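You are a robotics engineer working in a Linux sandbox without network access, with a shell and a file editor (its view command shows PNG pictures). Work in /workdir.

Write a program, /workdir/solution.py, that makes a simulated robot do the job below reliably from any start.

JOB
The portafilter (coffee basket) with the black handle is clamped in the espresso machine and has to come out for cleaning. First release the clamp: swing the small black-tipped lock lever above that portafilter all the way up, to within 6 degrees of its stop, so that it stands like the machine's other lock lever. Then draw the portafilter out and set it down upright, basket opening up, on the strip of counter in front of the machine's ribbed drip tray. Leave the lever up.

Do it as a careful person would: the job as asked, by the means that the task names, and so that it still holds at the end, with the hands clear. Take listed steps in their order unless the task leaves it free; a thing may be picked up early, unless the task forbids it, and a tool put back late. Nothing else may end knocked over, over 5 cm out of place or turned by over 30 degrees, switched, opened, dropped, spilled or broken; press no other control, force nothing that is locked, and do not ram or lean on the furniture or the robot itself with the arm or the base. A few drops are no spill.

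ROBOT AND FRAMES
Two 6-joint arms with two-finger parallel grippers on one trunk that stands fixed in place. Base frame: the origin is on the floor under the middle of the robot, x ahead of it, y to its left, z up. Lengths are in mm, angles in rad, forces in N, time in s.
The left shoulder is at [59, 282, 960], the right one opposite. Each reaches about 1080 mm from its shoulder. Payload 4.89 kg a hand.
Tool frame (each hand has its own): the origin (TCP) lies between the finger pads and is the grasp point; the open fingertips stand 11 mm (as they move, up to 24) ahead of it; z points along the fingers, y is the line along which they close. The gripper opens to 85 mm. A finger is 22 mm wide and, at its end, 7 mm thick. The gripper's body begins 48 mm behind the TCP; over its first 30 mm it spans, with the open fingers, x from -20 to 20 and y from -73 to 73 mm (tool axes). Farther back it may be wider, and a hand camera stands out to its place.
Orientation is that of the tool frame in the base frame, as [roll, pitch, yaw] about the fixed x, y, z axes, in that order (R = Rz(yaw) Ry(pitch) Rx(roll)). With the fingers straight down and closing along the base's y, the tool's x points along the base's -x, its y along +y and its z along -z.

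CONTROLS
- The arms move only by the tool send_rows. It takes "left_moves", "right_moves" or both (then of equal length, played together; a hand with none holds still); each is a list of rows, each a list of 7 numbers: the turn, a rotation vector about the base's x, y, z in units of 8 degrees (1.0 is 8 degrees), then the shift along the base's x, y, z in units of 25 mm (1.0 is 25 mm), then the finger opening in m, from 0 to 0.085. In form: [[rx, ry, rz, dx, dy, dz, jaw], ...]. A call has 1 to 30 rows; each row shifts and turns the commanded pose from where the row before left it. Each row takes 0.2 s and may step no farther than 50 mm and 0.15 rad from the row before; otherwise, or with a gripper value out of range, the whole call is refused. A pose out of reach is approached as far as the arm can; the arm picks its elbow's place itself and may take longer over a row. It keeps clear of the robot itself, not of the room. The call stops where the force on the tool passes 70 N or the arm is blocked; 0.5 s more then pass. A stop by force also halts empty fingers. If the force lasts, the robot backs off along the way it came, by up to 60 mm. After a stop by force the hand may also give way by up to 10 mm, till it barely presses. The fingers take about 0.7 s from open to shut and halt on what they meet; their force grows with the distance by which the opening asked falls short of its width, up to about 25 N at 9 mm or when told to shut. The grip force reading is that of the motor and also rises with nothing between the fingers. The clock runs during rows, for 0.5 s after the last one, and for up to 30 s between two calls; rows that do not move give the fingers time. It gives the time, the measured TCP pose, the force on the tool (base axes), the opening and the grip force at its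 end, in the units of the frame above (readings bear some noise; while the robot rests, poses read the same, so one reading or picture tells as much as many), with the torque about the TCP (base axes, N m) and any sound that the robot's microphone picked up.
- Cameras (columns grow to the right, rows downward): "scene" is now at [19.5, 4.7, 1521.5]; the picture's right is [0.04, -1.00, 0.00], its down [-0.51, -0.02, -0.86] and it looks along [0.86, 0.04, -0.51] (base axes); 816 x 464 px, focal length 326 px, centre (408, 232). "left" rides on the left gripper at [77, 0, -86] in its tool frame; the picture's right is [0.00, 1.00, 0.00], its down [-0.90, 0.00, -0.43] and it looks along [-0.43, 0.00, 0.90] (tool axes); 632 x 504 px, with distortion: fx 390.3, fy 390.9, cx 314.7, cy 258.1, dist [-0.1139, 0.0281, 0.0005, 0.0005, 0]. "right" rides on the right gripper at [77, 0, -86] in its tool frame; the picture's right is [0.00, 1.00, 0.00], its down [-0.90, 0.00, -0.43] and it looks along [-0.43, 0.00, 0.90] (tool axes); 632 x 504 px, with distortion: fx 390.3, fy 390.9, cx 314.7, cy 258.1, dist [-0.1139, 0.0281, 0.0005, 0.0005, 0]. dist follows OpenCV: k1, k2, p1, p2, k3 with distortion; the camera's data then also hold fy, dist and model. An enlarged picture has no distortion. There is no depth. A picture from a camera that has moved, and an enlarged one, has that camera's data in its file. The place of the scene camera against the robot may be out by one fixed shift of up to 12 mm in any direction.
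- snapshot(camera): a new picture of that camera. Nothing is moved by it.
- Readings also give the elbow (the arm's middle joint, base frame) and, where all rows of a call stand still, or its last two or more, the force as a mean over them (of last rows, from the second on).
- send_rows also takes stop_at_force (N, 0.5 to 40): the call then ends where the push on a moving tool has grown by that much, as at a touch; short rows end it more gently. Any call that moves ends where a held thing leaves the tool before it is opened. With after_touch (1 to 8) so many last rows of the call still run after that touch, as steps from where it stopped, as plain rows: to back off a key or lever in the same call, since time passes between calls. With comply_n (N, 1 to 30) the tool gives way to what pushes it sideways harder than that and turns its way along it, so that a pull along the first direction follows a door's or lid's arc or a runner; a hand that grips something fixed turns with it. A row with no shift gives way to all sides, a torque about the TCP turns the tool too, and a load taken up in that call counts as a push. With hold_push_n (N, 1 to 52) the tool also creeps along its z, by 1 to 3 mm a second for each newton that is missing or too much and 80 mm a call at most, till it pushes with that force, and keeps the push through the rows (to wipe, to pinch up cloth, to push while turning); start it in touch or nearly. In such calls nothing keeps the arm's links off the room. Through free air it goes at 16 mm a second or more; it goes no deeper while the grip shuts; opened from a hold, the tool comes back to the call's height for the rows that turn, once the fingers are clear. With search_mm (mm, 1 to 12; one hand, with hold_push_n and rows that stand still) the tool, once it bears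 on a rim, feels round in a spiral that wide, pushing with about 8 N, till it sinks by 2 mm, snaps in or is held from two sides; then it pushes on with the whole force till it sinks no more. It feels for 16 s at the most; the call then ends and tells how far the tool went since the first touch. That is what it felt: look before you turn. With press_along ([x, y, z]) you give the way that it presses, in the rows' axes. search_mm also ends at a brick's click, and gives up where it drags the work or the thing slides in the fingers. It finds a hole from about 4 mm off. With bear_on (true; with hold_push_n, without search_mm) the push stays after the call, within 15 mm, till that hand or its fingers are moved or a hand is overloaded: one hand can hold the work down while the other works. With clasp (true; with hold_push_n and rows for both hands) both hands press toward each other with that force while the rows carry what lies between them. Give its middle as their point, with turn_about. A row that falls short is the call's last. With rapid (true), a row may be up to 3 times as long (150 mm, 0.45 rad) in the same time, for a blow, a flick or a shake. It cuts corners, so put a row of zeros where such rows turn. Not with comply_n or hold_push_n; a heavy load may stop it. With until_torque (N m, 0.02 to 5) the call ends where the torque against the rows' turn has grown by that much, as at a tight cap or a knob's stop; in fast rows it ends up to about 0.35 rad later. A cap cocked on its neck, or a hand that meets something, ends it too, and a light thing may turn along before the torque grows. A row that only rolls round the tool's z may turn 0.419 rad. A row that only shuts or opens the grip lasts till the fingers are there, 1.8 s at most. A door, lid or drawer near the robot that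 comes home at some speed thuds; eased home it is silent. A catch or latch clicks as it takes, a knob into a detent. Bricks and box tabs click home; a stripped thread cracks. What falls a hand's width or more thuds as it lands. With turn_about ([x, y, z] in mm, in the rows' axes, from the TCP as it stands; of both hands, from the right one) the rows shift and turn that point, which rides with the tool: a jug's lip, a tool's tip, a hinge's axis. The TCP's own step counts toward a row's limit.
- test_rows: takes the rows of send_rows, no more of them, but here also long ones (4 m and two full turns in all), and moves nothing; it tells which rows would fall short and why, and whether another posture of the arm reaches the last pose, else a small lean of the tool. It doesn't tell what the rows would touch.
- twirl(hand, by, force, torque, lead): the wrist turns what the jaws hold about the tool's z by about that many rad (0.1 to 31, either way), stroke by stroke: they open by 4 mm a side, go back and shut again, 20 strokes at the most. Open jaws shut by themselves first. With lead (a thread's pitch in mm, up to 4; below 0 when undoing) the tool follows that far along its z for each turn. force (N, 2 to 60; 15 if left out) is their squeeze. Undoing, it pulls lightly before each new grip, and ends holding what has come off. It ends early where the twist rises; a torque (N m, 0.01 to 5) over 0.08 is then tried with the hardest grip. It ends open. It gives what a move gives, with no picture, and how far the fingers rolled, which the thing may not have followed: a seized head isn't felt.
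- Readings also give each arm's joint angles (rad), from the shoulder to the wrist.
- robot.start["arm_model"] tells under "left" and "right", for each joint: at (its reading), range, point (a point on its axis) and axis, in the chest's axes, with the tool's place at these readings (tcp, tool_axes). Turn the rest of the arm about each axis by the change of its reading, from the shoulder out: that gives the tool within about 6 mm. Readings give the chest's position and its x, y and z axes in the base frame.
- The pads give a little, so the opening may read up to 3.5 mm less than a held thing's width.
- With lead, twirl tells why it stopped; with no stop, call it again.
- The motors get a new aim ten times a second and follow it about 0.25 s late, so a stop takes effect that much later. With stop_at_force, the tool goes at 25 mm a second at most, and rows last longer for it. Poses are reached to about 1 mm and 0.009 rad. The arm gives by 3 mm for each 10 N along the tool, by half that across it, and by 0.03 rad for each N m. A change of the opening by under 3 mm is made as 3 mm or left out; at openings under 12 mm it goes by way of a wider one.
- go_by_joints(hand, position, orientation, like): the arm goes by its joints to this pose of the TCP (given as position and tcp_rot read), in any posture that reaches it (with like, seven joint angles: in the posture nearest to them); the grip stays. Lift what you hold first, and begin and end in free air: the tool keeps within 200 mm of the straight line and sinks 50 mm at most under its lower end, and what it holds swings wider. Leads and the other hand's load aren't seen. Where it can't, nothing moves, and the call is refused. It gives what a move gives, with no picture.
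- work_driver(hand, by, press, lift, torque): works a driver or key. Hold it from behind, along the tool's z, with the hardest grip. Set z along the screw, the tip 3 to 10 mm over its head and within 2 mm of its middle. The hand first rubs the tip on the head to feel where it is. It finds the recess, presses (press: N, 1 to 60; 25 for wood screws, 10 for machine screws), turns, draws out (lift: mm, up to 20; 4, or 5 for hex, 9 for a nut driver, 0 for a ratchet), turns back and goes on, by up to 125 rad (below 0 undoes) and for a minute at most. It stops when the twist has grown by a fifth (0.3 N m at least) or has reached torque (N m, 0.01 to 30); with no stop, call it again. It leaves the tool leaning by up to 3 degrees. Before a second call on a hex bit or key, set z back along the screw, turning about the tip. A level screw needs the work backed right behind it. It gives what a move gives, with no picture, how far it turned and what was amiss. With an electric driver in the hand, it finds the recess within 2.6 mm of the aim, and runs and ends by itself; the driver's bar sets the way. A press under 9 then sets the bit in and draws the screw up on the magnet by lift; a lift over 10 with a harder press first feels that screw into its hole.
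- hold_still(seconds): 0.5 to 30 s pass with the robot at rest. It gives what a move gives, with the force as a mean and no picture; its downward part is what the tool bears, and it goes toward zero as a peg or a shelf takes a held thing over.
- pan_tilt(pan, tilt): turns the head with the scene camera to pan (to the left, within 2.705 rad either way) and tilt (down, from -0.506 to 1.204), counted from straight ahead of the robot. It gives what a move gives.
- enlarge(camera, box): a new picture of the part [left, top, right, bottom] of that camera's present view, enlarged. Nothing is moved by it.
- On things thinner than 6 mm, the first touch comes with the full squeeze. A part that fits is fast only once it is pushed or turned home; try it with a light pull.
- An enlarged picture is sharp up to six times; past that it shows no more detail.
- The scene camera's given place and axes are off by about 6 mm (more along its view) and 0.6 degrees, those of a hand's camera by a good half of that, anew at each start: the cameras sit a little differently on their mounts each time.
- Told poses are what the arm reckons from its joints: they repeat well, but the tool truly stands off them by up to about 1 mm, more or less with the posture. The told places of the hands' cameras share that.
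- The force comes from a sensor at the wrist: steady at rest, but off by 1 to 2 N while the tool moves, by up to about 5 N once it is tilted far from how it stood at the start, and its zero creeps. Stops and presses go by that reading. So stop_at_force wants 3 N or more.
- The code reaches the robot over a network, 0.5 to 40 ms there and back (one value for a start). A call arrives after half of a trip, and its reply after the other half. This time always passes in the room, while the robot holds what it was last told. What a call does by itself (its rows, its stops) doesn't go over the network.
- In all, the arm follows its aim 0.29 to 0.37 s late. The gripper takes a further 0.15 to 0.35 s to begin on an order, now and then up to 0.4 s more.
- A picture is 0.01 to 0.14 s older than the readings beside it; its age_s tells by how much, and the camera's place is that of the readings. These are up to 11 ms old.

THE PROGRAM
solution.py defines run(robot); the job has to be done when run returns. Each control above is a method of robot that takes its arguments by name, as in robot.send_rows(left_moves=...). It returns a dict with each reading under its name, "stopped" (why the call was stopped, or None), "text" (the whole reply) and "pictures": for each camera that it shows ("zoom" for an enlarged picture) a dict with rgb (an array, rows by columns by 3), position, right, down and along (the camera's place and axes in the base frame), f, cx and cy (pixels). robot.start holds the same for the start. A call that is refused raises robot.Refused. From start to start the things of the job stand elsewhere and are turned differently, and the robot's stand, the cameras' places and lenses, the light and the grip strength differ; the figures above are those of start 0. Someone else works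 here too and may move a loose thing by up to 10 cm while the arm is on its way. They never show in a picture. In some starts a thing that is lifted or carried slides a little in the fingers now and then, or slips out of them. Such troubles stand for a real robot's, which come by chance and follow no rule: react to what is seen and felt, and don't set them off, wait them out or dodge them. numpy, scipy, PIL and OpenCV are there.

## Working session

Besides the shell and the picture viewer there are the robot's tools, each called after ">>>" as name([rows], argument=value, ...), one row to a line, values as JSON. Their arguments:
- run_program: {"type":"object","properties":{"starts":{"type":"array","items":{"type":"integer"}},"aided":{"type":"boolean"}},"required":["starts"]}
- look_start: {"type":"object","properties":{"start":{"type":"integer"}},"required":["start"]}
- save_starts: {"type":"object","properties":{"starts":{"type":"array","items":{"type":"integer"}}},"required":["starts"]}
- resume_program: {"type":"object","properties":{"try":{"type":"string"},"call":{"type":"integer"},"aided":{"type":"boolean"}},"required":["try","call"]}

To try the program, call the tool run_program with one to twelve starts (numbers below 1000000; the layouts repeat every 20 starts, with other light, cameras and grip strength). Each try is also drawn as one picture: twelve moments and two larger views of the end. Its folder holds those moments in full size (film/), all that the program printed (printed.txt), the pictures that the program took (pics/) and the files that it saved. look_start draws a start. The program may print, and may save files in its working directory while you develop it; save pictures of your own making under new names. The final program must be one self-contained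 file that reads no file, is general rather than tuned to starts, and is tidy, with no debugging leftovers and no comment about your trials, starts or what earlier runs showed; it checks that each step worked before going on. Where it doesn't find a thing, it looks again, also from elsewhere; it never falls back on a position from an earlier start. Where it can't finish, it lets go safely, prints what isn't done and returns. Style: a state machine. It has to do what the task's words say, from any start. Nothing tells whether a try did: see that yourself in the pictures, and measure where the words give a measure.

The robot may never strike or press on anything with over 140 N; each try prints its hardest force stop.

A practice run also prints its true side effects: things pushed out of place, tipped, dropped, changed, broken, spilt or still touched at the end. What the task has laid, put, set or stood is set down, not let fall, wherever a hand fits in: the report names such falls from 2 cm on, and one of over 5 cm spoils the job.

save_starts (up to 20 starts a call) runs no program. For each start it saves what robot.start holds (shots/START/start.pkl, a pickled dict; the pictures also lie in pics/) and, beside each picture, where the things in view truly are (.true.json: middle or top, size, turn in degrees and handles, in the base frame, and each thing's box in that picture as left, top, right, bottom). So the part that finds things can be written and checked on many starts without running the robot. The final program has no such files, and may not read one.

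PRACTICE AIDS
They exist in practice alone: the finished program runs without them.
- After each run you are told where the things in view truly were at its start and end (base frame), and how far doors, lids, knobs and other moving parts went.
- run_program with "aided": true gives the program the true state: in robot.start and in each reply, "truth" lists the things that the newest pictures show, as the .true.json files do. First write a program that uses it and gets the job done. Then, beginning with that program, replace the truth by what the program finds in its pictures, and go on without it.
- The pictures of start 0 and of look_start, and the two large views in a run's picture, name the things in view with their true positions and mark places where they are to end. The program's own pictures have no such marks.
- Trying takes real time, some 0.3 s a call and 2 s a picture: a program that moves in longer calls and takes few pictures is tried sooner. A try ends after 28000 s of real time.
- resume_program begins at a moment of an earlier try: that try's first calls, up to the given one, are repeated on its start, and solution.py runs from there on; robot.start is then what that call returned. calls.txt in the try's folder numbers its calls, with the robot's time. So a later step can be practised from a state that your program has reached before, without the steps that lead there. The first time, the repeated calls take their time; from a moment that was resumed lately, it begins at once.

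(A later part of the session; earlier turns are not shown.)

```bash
def best_of(results):
    """Of (thing, score) pairs, the one with the highest score."""
    return max(results, key=lambda result: result[1], default=(None, 0))


def search_panel(picture, around, depths, headings, reach_y, reach_z, half_width):
    """Slide the panel's pattern over upright planes near a pose: (machine pose, likeness)."""
    cell = 4
    y, z = np.meshgrid(np.arange(-half_width, half_width + 1, cell), np.arange(-28, 145, cell))
    pattern = np.ones(y.shape, np.float32)
    pattern[(abs(y) < PANEL_HALF) & (z > PANEL_LOW) & (z < PANEL_HIGH)] = 0
    pattern[(abs(abs(y) - GROUP_Y) < KEYS_HALF_WIDTH) & (abs(z - KEY_Z) < 13)] = 0.6
    pattern[(abs(y) < 52) & (abs(z - KEY_Z) < 18)] = -0.4  # the display
    pattern[(abs(y) < 42) & (abs(z - KEY_Z) < 11)] = 0.4  # its digits
    pattern = cv2.GaussianBlur(pattern, (0, 0), 1)

    y, z = np.meshgrid(np.arange(y.min() - reach_y, y.max() + reach_y + 1, cell),
                       np.arange(z.min() - reach_z, z.max() + reach_z + 1, cell))
    found = []
    for heading in headings:
        for depth in depths:
            plane = around @ Pose.upright(depth, 0, 0, heading)
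            flat = cv2.GaussianBlur(picture.flatten(plane, PANEL_X, y, z), (0, 0), 1)
            scores = cv2.matchTemplate(flat - flat.mean(), pattern, cv2.TM_CCOEFF_NORMED)
            _, likeness, _, (column, row) = cv2.minMaxLoc(scores)
            offset = Pose([0, column * cell - reach_y, row * cell - reach_z])
            found.append((plane @ offset, likeness))
    return best_of(found)


def fit_panel(picture, machine):
    """The machine's pose as this one picture has it, and the support for it."""
    values, support = fit_outlines(
        lambda v: [picture.outline(machine @ Pose(v[:3], turned(*v[3:])), PANEL)],
        np.zeros(6), [30, 20, 20, 0.4, 0.2, 3])
    return machine @ Pose.upright(*values[:3], values[5]), support[0]


def fit_lever(picture, machine, side):
    """A lock lever's angle above the level, and the support for it."""
    def outlines(v):
        return [picture.outline(machine @ lever_pose(side, v[0]).shifted(v[1:]), KNOB)]

    fits = [fit_outlines(outlines, [angle, 0, 0, 0], [6, 0.3, 1, 0.1], (12, 8, 5, 3))
            for angle in np.linspace(LEVER_DOWN, LEVER_UP, 12)]
    return best_of((values[0], support[0]) for values, support in fits)


def fit_handle(picture, machine, portafilter, spread):
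    """Refine the portafilter's pose (machine frame) by its handle: (pose, support)."""
    middle = Pose([HANDLE_MIDDLE, 0, 0])

    def moved(v):
        return portafilter @ middle @ Pose.upright(*v) @ middle.inverse()

    values, support = fit_outlines(lambda v: [picture.outline(machine @ moved(v), HANDLE)],
                                   np.zeros(4), spread)
    return moved(values), support[0]


def dark_bars(picture, machine, x, y, z):
    """Portafilter poses whose handle would be one of the darkest even bars over a 3 mm grid."""
    flat = picture.flatten(machine, x, y, z)
    dx, dy = np.mgrid[-54:55:3, -54:55:3]
    headings, contrasts = np.arange(-90, 90, 10), []
    for heading in np.radians(headings):
        along = dx * np.cos(heading) + dy * np.sin(heading)
        across = dy * np.cos(heading) - dx * np.sin(heading)
        strips = [(abs(along) < 42) & (abs(across - offset) < 7) for offset in (0, -27, 27)]
        strips = [strip / strip.sum() for strip in strips]
        bar, left, right = [cv2.filter2D(flat, -1, strip) for strip in strips]
        unevenness = np.sqrt(abs(cv2.filter2D(flat ** 2, -1, strips[0]) - bar ** 2))
        contrasts.append(np.minimum(left, right) - bar - 0.5 * unevenness)
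    contrast, heading = np.max(contrasts, axis=0), headings[np.argmax(contrasts, axis=0)]
    peaks = (contrast == cv2.dilate(contrast, np.ones((15, 15)))) & (contrast > 0.1)
    peaks = sorted(zip(*np.nonzero(peaks)), key=lambda peak: -contrast[peak])[:4]
    return [Pose.upright(x[peak], y[peak], z, heading[peak] + flip) @ Pose([-HANDLE_MIDDLE, 0, 0])
            for peak in peaks for flip in (0, 180)]


def search_portafilter(picture, machine, near, reach):
    """The portafilter's pose on the counter or the tray, within reach of a pose, or None."""
    middle = near.apply([HANDLE_MIDDLE, 0, 0])
    x, y = np.mgrid[-reach:reach:3, -reach:reach:3] + middle[:2, None, None]
    found = []
    for level, front, back in ((COUNTER_Z, COUNTER_FRONT, TRAY_FRONT),
                               (TRAY_Z, TRAY_FRONT, TRAY_BACK)):
        for guess in dark_bars(picture, machine, x, y, level + HANDLE_HEIGHT):
            if front - 20 < guess.place[0] < back + 20:
                fits = [fit_handle(picture, machine, guess @ Pose([shift, 0, 0]), [8, 8, 0.5, 8])
                        for shift in (-12, 0, 12)]
                found += [fit for fit in fits if front < fit[0].place[0] < back]
    pose, support = best_of(found)
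    return pose if support > 0.55 else None


def opens_upward(picture, portafilter):
    """Whether the basket shows its mirroring inner wall rather than its even bottom."""
    x, y = np.mgrid[-24:25, -24:25]
    return picture.flatten(portafilter, x, y, RIM_Z)[np.hypot(x, y) < 24].std() > 0.17


def is_bare(picture, machine, y_from, y_to):
    """Whether nothing stands on this stretch of the strip in front of the tray."""
    x, y = np.mgrid[COUNTER_FRONT + 25:TRAY_FRONT - 25:2, min(y_from, y_to):max(y_from, y_to):2]
    flat = cv2.GaussianBlur(picture.flatten(machine, x, y, COUNTER_Z), (0, 0), 1)
    return np.sum(cv2.morphologyEx(flat, cv2.MORPH_GRADIENT, np.ones((5, 5))) > 0.3) < 40


# ---------------------------------------------------------------------------- motion

class ArmModel:
    """An arm's kinematics in the chest's frame, to tell where its links would be."""

    def __init__(self, model):
        self.joints = list(zip(model["at"], np.array(model["point"]), np.array(model["axis"])))
        self.limits = np.array(model["range"])
        self.tool = Pose(model["tcp"], np.array(model["tool_axes"]).T)

    def forward(self, angles):
        """The tool's pose, and a point on each joint's axis with that axis."""
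        link, points, axes = Pose([0, 0, 0]), [], []
        for angle, (reading, point, axis) in zip(angles, self.joints):
            points.append(link.apply(point))
            axes.append(link.axes @ axis)
            link = link @ Pose(point, turned(*axis * np.degrees(angle - reading))) @ Pose(-point)
        return link @ self.tool, np.array(points), np.array(axes)

    def solve(self, pose, angles):
        """Joint angles near the given ones that reach the pose, or None."""
        for _ in range(40):
            tool, points, axes = self.forward(angles)
            shift, turn = tool.way_to(pose)
            error = np.r_[shift / 300, turn]
            if abs(error).max() < 2e-3:
                return angles
            slopes = np.c_[np.cross(axes, tool.place - points) / 300, axes]
            step = slopes @ np.linalg.solve(slopes.T @ slopes + 1e-4 * np.eye(6), error)
            angles = np.clip(angles + step * min(1, 0.4 / abs(step).max()), *self.limits.T)
        return None

    def balls(self, angles):
        """Middles and radii of balls that cover the forearm, the wrist and the hand."""
        tool, points, _ = self.forward(angles)
        bends = [*points[3:6], tool.apply([0, 0, -WRIST_BEHIND_TCP]), tool.apply([0, 0, -130])]
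        links = np.concatenate([np.linspace(a, b, 10) for a, b in zip(bends, bends[1:])])
        return (np.r_[links, tool.apply(HAND_BALLS[:, :3])],
                np.r_[np.full(len(links), LINK_RADIUS + 10), HAND_BALLS[:, 3]])


class Rig:
    """The robot with its latest readings; moves are given as base-frame tool poses."""

    def __init__(self, robot):
        self.robot = robot
        self.readings = dict(robot.start)

    def call(self, control, **arguments):
        reply = getattr(self.robot, control)(**arguments)
        self.readings.update(reply)
        return reply

    def pose(self, hand):
        axes = Rotation.from_euler("xyz", self.readings[f"{hand}_tcp_rot"]).as_matrix()
        return Pose(self.readings[f"{hand}_position"], axes)

    def width(self, hand):
        return self.readings[f"{hand}_width"]

    def look(self, camera):
        return Picture(self.call("snapshot", camera=camera)["pictures"][camera])

    def look_closer(self, overview, points):
        """An enlarged scene picture of the part of the overview that holds these points."""
        pixels = np.clip(overview.project(points), 10, np.array(overview.shade.shape[::-1]) - 10)
        box = [int(v) for v in (*pixels.min(axis=0) - 10, *pixels.max(axis=0) + 10)]
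        return Picture(self.call("enlarge", camera="scene", box=box)["pictures"]["zoom"])

    def follow(self, hand, poses, jaw, step=25.0, swing=0.12, **options):
        """Move straight from pose to pose; returns why the move stopped, or None."""
        rows, last = [], self.pose(hand)
        for pose in poses:
            shift, turn = last.way_to(pose)
            count = int(max(np.linalg.norm(shift) / step, np.linalg.norm(turn) / swing)) + 1
            row = np.r_[turn / np.radians(8) / count, shift / 25 / count, jaw / 1000]
            rows += [row.tolist()] * count
            last = pose
        for first in range(0, len(rows), 30):
            reply = self.call("send_rows", **{f"{hand}_moves": rows[first:first + 30]}, **options)
            if reply["stopped"]:
                return reply["stopped"]
        return None

    def set_jaw(self, hand, jaw):
        self.call("send_rows", **{f"{hand}_moves": [[0.0] * 6 + [jaw / 1000]]})

    def go_camera_up(self, hand, pose):
        """Go to a pose by the joints, flipping the wrist over; returns whether it got there."""
        try:
            self.call("go_by_joints", hand=hand, position=pose.place.tolist(),
                      orientation=Rotation.from_matrix(pose.axes).as_euler("xyz").tolist(),
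                      like=CAMERA_UP_POSTURE)
        except self.robot.Refused:
            return False
        return np.linalg.norm(self.pose(hand).place - pose.place) < 15

    def clearance(self, hand, machine, poses):
        """The arm's least distance from the obstacles at these machine-frame tool poses.

        It is below zero where the arm would touch one or can't reach.
        """
        arm = ArmModel(self.readings["arm_model"][hand])
        chest = machine.inverse() @ Pose(self.readings["chest position"],
                                         np.transpose(self.readings["chest axes"]))
        angles, least = np.array(self.readings[f"{hand}_joint angles"]), np.inf
        for pose in poses:
            angles = arm.solve(chest.inverse() @ pose, angles)
            if angles is None:
                return -np.inf
            middles, radii = arm.balls(angles)
            middles = chest.apply(middles)[:, None]
            gaps = middles - np.clip(middles, OBSTACLES[:, 0], OBSTACLES[:, 1])
            least = min(least, np.min(np.linalg.norm(gaps, axis=2) - radii[:, None]))
        return least


# ---------------------------------------------------------------------------- the job

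class State(Enum):
    CLEAR_VIEW = auto()
    FIND_MACHINE = auto()
    TURN_WRIST = auto()
    SURVEY = auto()
    RAISE_LEVER = auto()
    CHECK_LEVER = auto()
    GRASP = auto()
    DRAW_OUT = auto()
    CARRY = auto()
    SET_DOWN = auto()
    LET_GO = auto()
    INSPECT = auto()
    PICK_UP = auto()
    DONE = auto()


class CannotFinish(Exception):
    """The job can't go on; the message says why."""


class Job:
    """One method per state: it does the step, checks it and returns the next state."""

    def __init__(self, robot):
        self.rig = Rig(robot)
        self.visits = dict.fromkeys(State, 0)
        self.machine = None  # its pose in the base frame
        self.side = None  # the portafilter's group: 1 left, -1 right
        self.hand = None  # the hand on that side
        self.mount = np.zeros(6)  # that hand camera's shift and turn from its told pose
        self.jaw = JAW_OPEN
        self.lever_up = False
        self.spots = []  # free poses for the portafilter on the strip, best first
        self.grip = grip_pose()
        self.portafilter = None  # its last known pose, once it has left its seat
        self.placed = False  # whether it was last set down rather than lost

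    def step(self, state):
        self.visits[state] += 1
        if self.visits[state] > MAX_VISITS:
            raise CannotFinish(f"the step {state.name} keeps failing")
        return getattr(self, state.name.lower())()

    # Helpers; their poses are in the machine frame.

    def tool(self):
        return self.machine.inverse() @ self.rig.pose(self.hand)

    def at(self, x, out, z, inward=0.0, pitch=0.0, roll=0.0):
        """A tool pose, `out` from the machine's middle toward the working arm's side."""
        return tool_pose([x, self.side * out, z], -self.side * inward, pitch, roll)

    def move(self, *poses, **options):
        poses = [self.machine @ pose for pose in poses]
        return self.rig.follow(self.hand, poses, self.jaw, **options)

    def travel(self, *poses, **options):
        """Move through free air, where nothing should be met."""
        stopped = self.move(*poses, **options)
        if stopped:
            raise CannotFinish(f"the arm was stopped on its way ({stopped})")

    def has_room(self, *poses):
        return self.rig.clearance(self.hand, self.machine, poses) > 3

    def set_jaw(self, jaw):
        self.jaw = jaw
        self.rig.set_jaw(self.hand, jaw)

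    def holds_handle(self):
        return self.jaw == JAW_SHUT and GRIP_WIDTHS[0] < self.rig.width(self.hand) < GRIP_WIDTHS[1]

    def take_handle(self, before, target):
        """Close in on the handle and grip it; backs off and returns False where that fails."""
        opening = self.jaw
        self.travel(before)
        if not self.move(target, step=5, stop_at_force=7):
            self.set_jaw(JAW_SHUT)
            if self.holds_handle():
                return True
            self.set_jaw(opening)
        self.travel(before, step=10)
        return False

    def look_from(self, pose):
        """A hand camera picture from a pose, taken once the arm has come to rest there."""
        self.travel(pose, pose)
        return self.rig.look(self.hand).remounted(self.mount)

    def scene_views(self):
        """Look with the head this way and that; yields what each look finds of the machine.

        That is the whole picture, the enlarged machine and the machine's pose in both.
        """
        bearing = np.arctan2(self.machine.place[1], self.machine.place[0]) if self.machine else 0
        for pan, tilt in ((0, 0.55), (0.2, 0.45), (-0.2, 0.65), (0.6, 0.55), (-0.6, 0.55)):
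            self.rig.call("pan_tilt", pan=float(bearing + pan), tilt=tilt)
            overview = self.rig.look("scene")
            ahead = Pose.upright(0, 0, overview.camera.place[2] - 220, np.degrees(bearing + pan))
            machine, likeness = search_panel(overview, ahead, range(450, 1001, 20),
                                             range(-32, 33, 8), 400, 200, 368)
            if likeness < 0.7:
                continue
            bounds = [(x, y, z) for y in (-TRAY_HALF, TRAY_HALF)
                      for x, z in ((0, PANEL_HIGH), (COUNTER_FRONT, COUNTER_Z))]
            picture = self.rig.look_closer(overview, machine.apply(bounds))
            machine, support = fit_panel(picture, machine)
            if support > MIN_SUPPORT:
                yield overview, picture, machine

    def carry_way(self, start):
        """Portafilter poses from a start to above its spot, low over the tray and the counter."""
        over_counter = self.spots[0].shifted([0, 0, CARRY_HEIGHT])
        x, y, z = start.place
        if z < TRAY_Z:
            return [Pose([min(x, SPOT_X + 8), y, over_counter.place[2]], start.axes), over_counter]
        over_tray = TRAY_Z + HANDLE_HEIGHT + CARRY_HEIGHT
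        return [Pose([x, y, over_tray], start.axes),
                Pose.upright(SPOT_X, self.side * 45, over_tray, -self.side * 40),
                Pose.upright(SPOT_X, self.side * 15, over_counter.place[2], -self.side * 48),
                over_counter]

    # States.

    def clear_view(self):
        """Draw both hands back and apart, out of the scene camera's way."""
        for hand, place in (("left", [290, 420, 1370]), ("right", [290, -420, 1370])):
            if self.rig.follow(hand, [Pose(place, self.rig.pose(hand).axes)], JAW_OPEN):
                raise CannotFinish(f"the {hand} arm met something while drawing back")
        return State.FIND_MACHINE

    def find_machine(self):
        """Find the machine, the group that holds the black handle, and room on the strip."""
        for _, picture, machine in self.scene_views():
            side, support = best_of(
                (side, fit_handle(picture, machine, seat_pose(side), [3, 5, 5, 2])[1])
                for side in (1, -1))
            self.spots = [
                Pose.upright(SPOT_X, -side * across, COUNTER_Z + HANDLE_HEIGHT, -side * SPOT_HEADING)
                for across in SPOTS_ACROSS
                if is_bare(picture, machine, -side * (across - 220), -side * (across + 50))]
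            if support > MIN_SUPPORT and self.spots:
                self.machine, self.side = machine, side
                self.hand = "left" if side > 0 else "right"
                return State.TURN_WRIST
        raise CannotFinish("the machine with the black handle and a free strip wasn't found")

    def turn_wrist(self):
        """Point the fingers at the machine, well away from it, with the camera on top."""
        for out, z, inward in ((170, -50, 15), (200, -70, 25), (140, -30, 10)):
            if self.rig.go_camera_up(self.hand, self.machine @ self.at(-245, out, z, inward, 5)):
                return State.SURVEY
        raise CannotFinish("the arm found no way to face the machine")

    def survey(self):
        """Measure the machine's pose and the hand camera's mount together, from three views."""
        def outlines(v):
            pose = machine @ Pose.upright(*v[:4])
            parts = ((pose, PANEL), (pose @ seat_pose(self.side), HANDLE),
                     (pose @ lever_pose(self.side, v[4]), KNOB))
            return [view.remounted(v[5:]).outline(*part) for part in parts for view in views]

        for out, z in ((125, 0), (150, -12), (105, 12)):
            views = [self.look_from(self.at(-215, out, z + 30, inward=25))]
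            machine, likeness = search_panel(views[0], self.machine, range(-40, 41, 8),
                                             range(-4, 5, 2), 48, 48, 188)
            if likeness < 0.6:
                continue
            views += [self.look_from(self.at(-200, out, z - 60, inward=5, roll=roll))
                      for roll in (55, -55)]
            values, support = fit_outlines(outlines, [0, 0, 0, 0, LEVER_DOWN, *self.mount],
                                           [20, 20, 20, 3, 3, *HAND_MOUNT_SPREAD],
                                           (24, 24, 20, 16, 12, 8, 5, 4, 3, 3))
            panel, handle, knob = support.reshape(3, -1)
            if min(*panel, *handle) > MIN_SUPPORT:
                self.machine, self.mount = machine @ Pose.upright(*values[:4]), values[5:]
                return State.RAISE_LEVER if knob.mean() > MIN_SUPPORT else State.CHECK_LEVER
        raise CannotFinish("the hand camera couldn't measure the machine")

    def raise_lever(self):
        """Push the knob up from below with shut fingers, along its arc, to its stop."""
        attempt = self.visits[State.RAISE_LEVER] - 1
        if attempt >= len(LEVER_FORCES):
            raise CannotFinish("the lock lever doesn't go all the way up")
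        arc = [tool_pose(lever_pose(self.side, angle).apply([-84, 0, 0]) - [0, 0, 24])
               for angle in np.linspace(LEVER_DOWN, LEVER_UP + 3, 8)]
        self.jaw = JAW_SHUT
        self.travel(arc[0].shifted([-70, 0, -12]))
        if not self.move(arc[0].shifted([0, 0, -12]), step=5, stop_at_force=10):
            self.move(*arc, step=4.5, stop_at_force=LEVER_FORCES[attempt])
        tool = self.tool()
        self.travel(tool.shifted([-8, 0, -10]), tool.shifted([-80, 0, -10]), step=15)
        return State.CHECK_LEVER

    def check_lever(self):
        """Measure the lever's angle from above, where its knob stands out against the light band."""
        self.jaw = JAW_OPEN
        for out, z, inward in ((150, 25, 10), (190, 35, 25), (110, 15, 10)):
            picture = self.look_from(self.at(-190, out, z, inward))
            angle, support = fit_lever(picture, self.machine, self.side)
            if support > MIN_SUPPORT:
                self.lever_up = angle > LEVER_UP - LEVER_TOLERANCE
                if not self.lever_up:
                    return State.RAISE_LEVER
                return State.INSPECT if self.portafilter else State.GRASP
        raise CannotFinish("the lock lever wasn't found")

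    def grasp(self):
        """Take the handle from behind, where the hand camera shows it on its shelf."""
        seat = seat_pose(self.side)
        self.jaw = JAW_AROUND_HANDLE
        for out, inward in ((160, 12), (200, 28), (110, 0)):
            picture = self.look_from(self.at(-165, out, -110, inward, GRIP_PITCH))
            portafilter, support = best_of(
                fit_handle(picture, self.machine, seat.shifted([-drawn, 0, 0]), [3, 1, 0.05, 1])
                for drawn in (0, 12, 24, 36))
            if support > MIN_SUPPORT:
                self.grip = grip_pose()
                target = portafilter @ self.grip
                taken = self.take_handle(target.shifted([-115, 0, 0]), target)
                return State.DRAW_OUT if taken else State.GRASP
        if self.portafilter:
            raise CannotFinish("the portafilter is neither on its shelf, the tray nor the strip")
        self.portafilter = seat.shifted([OFF_SHELF_X - SEAT_X, 0, 0])
        return State.INSPECT

    def draw_out(self):
        """Slide the portafilter straight off its shelf; let go if it is still held fast."""
        start = self.tool()
        outside = start.shifted([OFF_SHELF_X + self.grip.place[0] - start.place[0], 0, 1])
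        for force in (15, 25):
            stopped = self.move(outside, step=5, stop_at_force=force)
            moved = start.place[0] - self.tool().place[0] > 20
            if moved:
                self.portafilter = outside @ self.grip.inverse()
            if not self.holds_handle() or not moved:
                return State.LET_GO
            if not stopped:
                return State.CARRY
        raise CannotFinish("the portafilter jams on its shelf")

    def carry(self):
        """Carry the portafilter to its spot, turning it to lie along the strip."""
        for self.portafilter in self.carry_way(self.tool() @ self.grip.inverse()):
            stopped = self.move(self.portafilter @ self.grip, step=20, swing=0.1)
            if not self.holds_handle():
                return State.LET_GO
            if stopped:
                raise CannotFinish(f"the arm was stopped while carrying ({stopped})")
        return State.SET_DOWN

    def set_down(self):
        """Lower the portafilter till the counter bears it and it sits level in the fingers."""
        self.portafilter = self.spots[0]
        rest = self.portafilter @ self.grip
        for force in (5, 7, 7):
            self.move(rest.shifted([0, 0, -4]), step=2, stop_at_force=force)
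            height = self.tool().place[2] - rest.place[2]
            if height < 3 or not self.holds_handle():
                break
        self.placed = self.holds_handle()
        return State.LET_GO

    def let_go(self):
        """Open the fingers and draw them off the handle; under the lever, straight back."""
        self.set_jaw(JAW_AROUND_HANDLE)
        tool = self.tool()
        if tool.place[2] > SEAT_Z - 50:
            self.travel(Pose([-165, *tool.place[1:]], tool.axes), step=12)
        else:
            self.travel(drawn_back(tool), step=8)
        return State.INSPECT if self.portafilter else State.CHECK_LEVER

    def inspect(self):
        """With the arm out of the way, see how the portafilter stands and that the lever is up."""
        self.jaw = JAW_OPEN
        self.travel(self.at(-225, 120, -140, 25, 40), self.at(-215, 330, -90, 10, 45))
        for overview, picture, machine in self.scene_views():
            for reach in (200, 450):
                _, y, _ = self.portafilter.apply([HANDLE_MIDDLE, 0, 0])
                bounds = [(x, y + aside, z) for aside in (-reach, reach)
                          for x, z in ((SEAT_X, TRAY_Z), (COUNTER_FRONT - 80, COUNTER_Z))]
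                closer = self.rig.look_closer(overview, machine.apply(bounds))
                found = search_portafilter(closer, machine, self.portafilter, reach)
                if found:
                    break
            else:
                continue
            self.portafilter = found
            if not opens_upward(closer, machine @ found):
                raise CannotFinish("the portafilter has fallen over")
            if not self.placed or np.linalg.norm(found.place - self.spots[0].place) > 30:
                return State.PICK_UP
            angle, support = fit_lever(picture, machine, self.side)
            lowered = support > MIN_SUPPORT and angle < LEVER_UP - 1.5 * LEVER_TOLERANCE
            return State.CHECK_LEVER if lowered else State.DONE
        self.placed = False
        return State.GRASP

    def pick_up(self):
        """Take the portafilter up again from where it lies on the tray or the counter."""
        self.placed = False
        self.travel(self.at(-225, 120, -140, 25, 40))
        views = [self.portafilter @ tool_pose([HANDLE_MIDDLE, 0, 0], twist, 45) @ Pose([28, 0, -71])
                 for twist in self.side * np.array([0, 15, -15, 35, -35, 60, -60])]
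        pictures = (self.look_from(view) for view in views if self.has_room(view))
        found = next(filter(None, (search_portafilter(picture, self.machine, self.portafilter, 120)
                                   for picture in pictures)), None)
        if not found:
            return State.INSPECT
        self.portafilter = found
        for pitch, twist in ((25, 0), (40, 0), (40, 15), (40, -15), (55, 0), (55, 15), (55, -15),
                             (55, 35), (55, -35), (75, 0), (75, 35), (75, -35)):
            self.grip, target = grip_pose(pitch), found @ grip_pose(pitch, twist)
            way = [*self.carry_way(target @ self.grip.inverse()), self.spots[0]]
            if self.has_room(drawn_back(target), target, *(pose @ self.grip for pose in way)):
                self.jaw = JAW_AROUND_HANDLE + abs(twist)
                taken = self.take_handle(drawn_back(target), target)
                return State.CARRY if taken else State.INSPECT
        raise CannotFinish("the portafilter lies where the hand can't take it")

    def give_up(self, reason):
        """Put down what is held, free the hand and say what isn't done."""
        try:
            if self.holds_handle():
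                tool = self.tool()
                lowest = Pose([*tool.place[:2], COUNTER_Z + HANDLE_HEIGHT], tool.axes)
                self.move(lowest, step=3, stop_at_force=5)
                self.let_go()
        except (CannotFinish, self.rig.robot.Refused) as trouble:
            print(f"The hand isn't clear: {trouble}")
        undone = [] if self.lever_up else ["raising the lock lever"]
        undone += ["checking the end state" if self.placed else "standing the portafilter on the strip"]
        print(f"Not done: {' and '.join(undone)}, because {reason}.")


def run(robot):
    job = Job(robot)
    state = State.CLEAR_VIEW
    try:
        while state is not State.DONE:
            state = job.step(state)
    except (CannotFinish, robot.Refused) as reason:
        job.give_up(reason)
E
python - <<'E'
s=open('/workdir/devtail.py').read()
s=s.replace("for _n in ('search_panel','fit_panel','fit_lever','fit_handle','search_portafilter','is_bare'):","for _n in ('search_panel','fit_panel','fit_lever','search_portafilter','opens_upward'):")
s=s.replace("_fo=fit_outlines","""_bo=best_of
def best_of(r):
    import sys
    r=list(r); n=sys._getframe(1).f_code.co_name
    if n not in('search_panel','fit_lever'): _L('        best',n,[(a,round(float(b),2)) for a,b in sorted(r,key=lambda x:-x[1])[:7:3]])
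    return _bo(r)
_fo=fit_outlines""")
s=s.replace("_L('   MACHINE',s.machine,s.mount)","_L('   MACHINE',s.machine,s.mount,len(s.spots))")
open('/workdir/devtail.py','w').write(s)
E
cat > t7.py <<'E'
import pickle,types,time
from main import *
np.set_printoptions(precision=1,suppress=True,linewidth=200)
s=pickle.load(open('shots/4/start.pkl','rb'))
for O in ((623,10),(623,110),(723,10),(723,110)):
    j=Job(types.SimpleNamespace(start=s)); j.machine=Pose([*O,1315]); j.side=-1; j.hand='right'
    j.rig.readings['right_joint angles']=[.5,-.4,0,1.9,-.2,-1.8,0]
    C=lambda *p:j.rig.clearance('right',j.machine,p)
    j.spots=[Pose.upright(SPOT_X,150,-315,66)]
    st=seat_pose(-1).shifted([-99,0,0]); t=time.time()
    print(O,np.array([C(p@grip_pose()) for p in [seat_pose(-1),st,*j.carry_way(st),j.spots[0]]]),np.array([C(j.at(-225,120,-140,25,40)),C(j.at(-215,330,-90,10,45))]),round(time.time()-t,2))
    print('   spots',[np.array([C(Pose.upright(SPOT_X,y,-315,66)@grip_pose(p)) for y in (70,110,150,190,230)]) for p in (25,40,55,75)])
print(grip_pose().place)
E
python t7.py; cat main.py devtail.py > solution.py
```

```text
(623, 10) [-13.4  49.9  76.8 117.2  48.4  44.6  23.2] [130.2 153.1] 0.01
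   spots [array([23.1, 23.4, 23.2, 23.1, 23.1]), array([24.9, 34.1, 37.9, 30.7, 35.6]), array([14.4,  4.2,  1.7,  6.5, 16.3]), array([-inf, -inf, -inf, -inf, -inf])]
(623, 110) [-13.4  50.3  65.9 117.4  48.5  44.6  23.1] [130.2 153.3] 0.01
   spots [array([23.1, 23.1, 23.1, 23.1, 23.1]), array([16.4, 41.3, 28.2, 27.3, 36.5]), array([ 4.9, -0.3, -0.4, 13.9, 13.2]), array([-inf, -inf, -inf, -inf, -inf])]
(723, 10) [-13.4  50.   76.9 117.4  48.4  45.1  23.1] [130.2 153.1] 0.01
   spots [array([23.1, 23.1, 23.1, 23.3, 23.2]), array([29.2, 33.8, 42.3, 35. , 37. ]), array([13. ,  8.6,  4.3, 12.3, 20.7]), array([-inf, -inf, -inf, -inf, -inf])]
(723, 110) [-13.2  49.9  76.8 117.4  48.4  44.7  23.2] [130.2 153.1] 0.01
   spots [array([23.3, 23.2, 23.2, 23.1, 23.1]), array([19. , 36.3, 34.1, 29.3, 39.2]), array([10.1,  2.1,  1.8, -inf, -inf]), array([-inf, -inf, -inf, -inf, -inf])]
[-79.7   0.    3.1]
```

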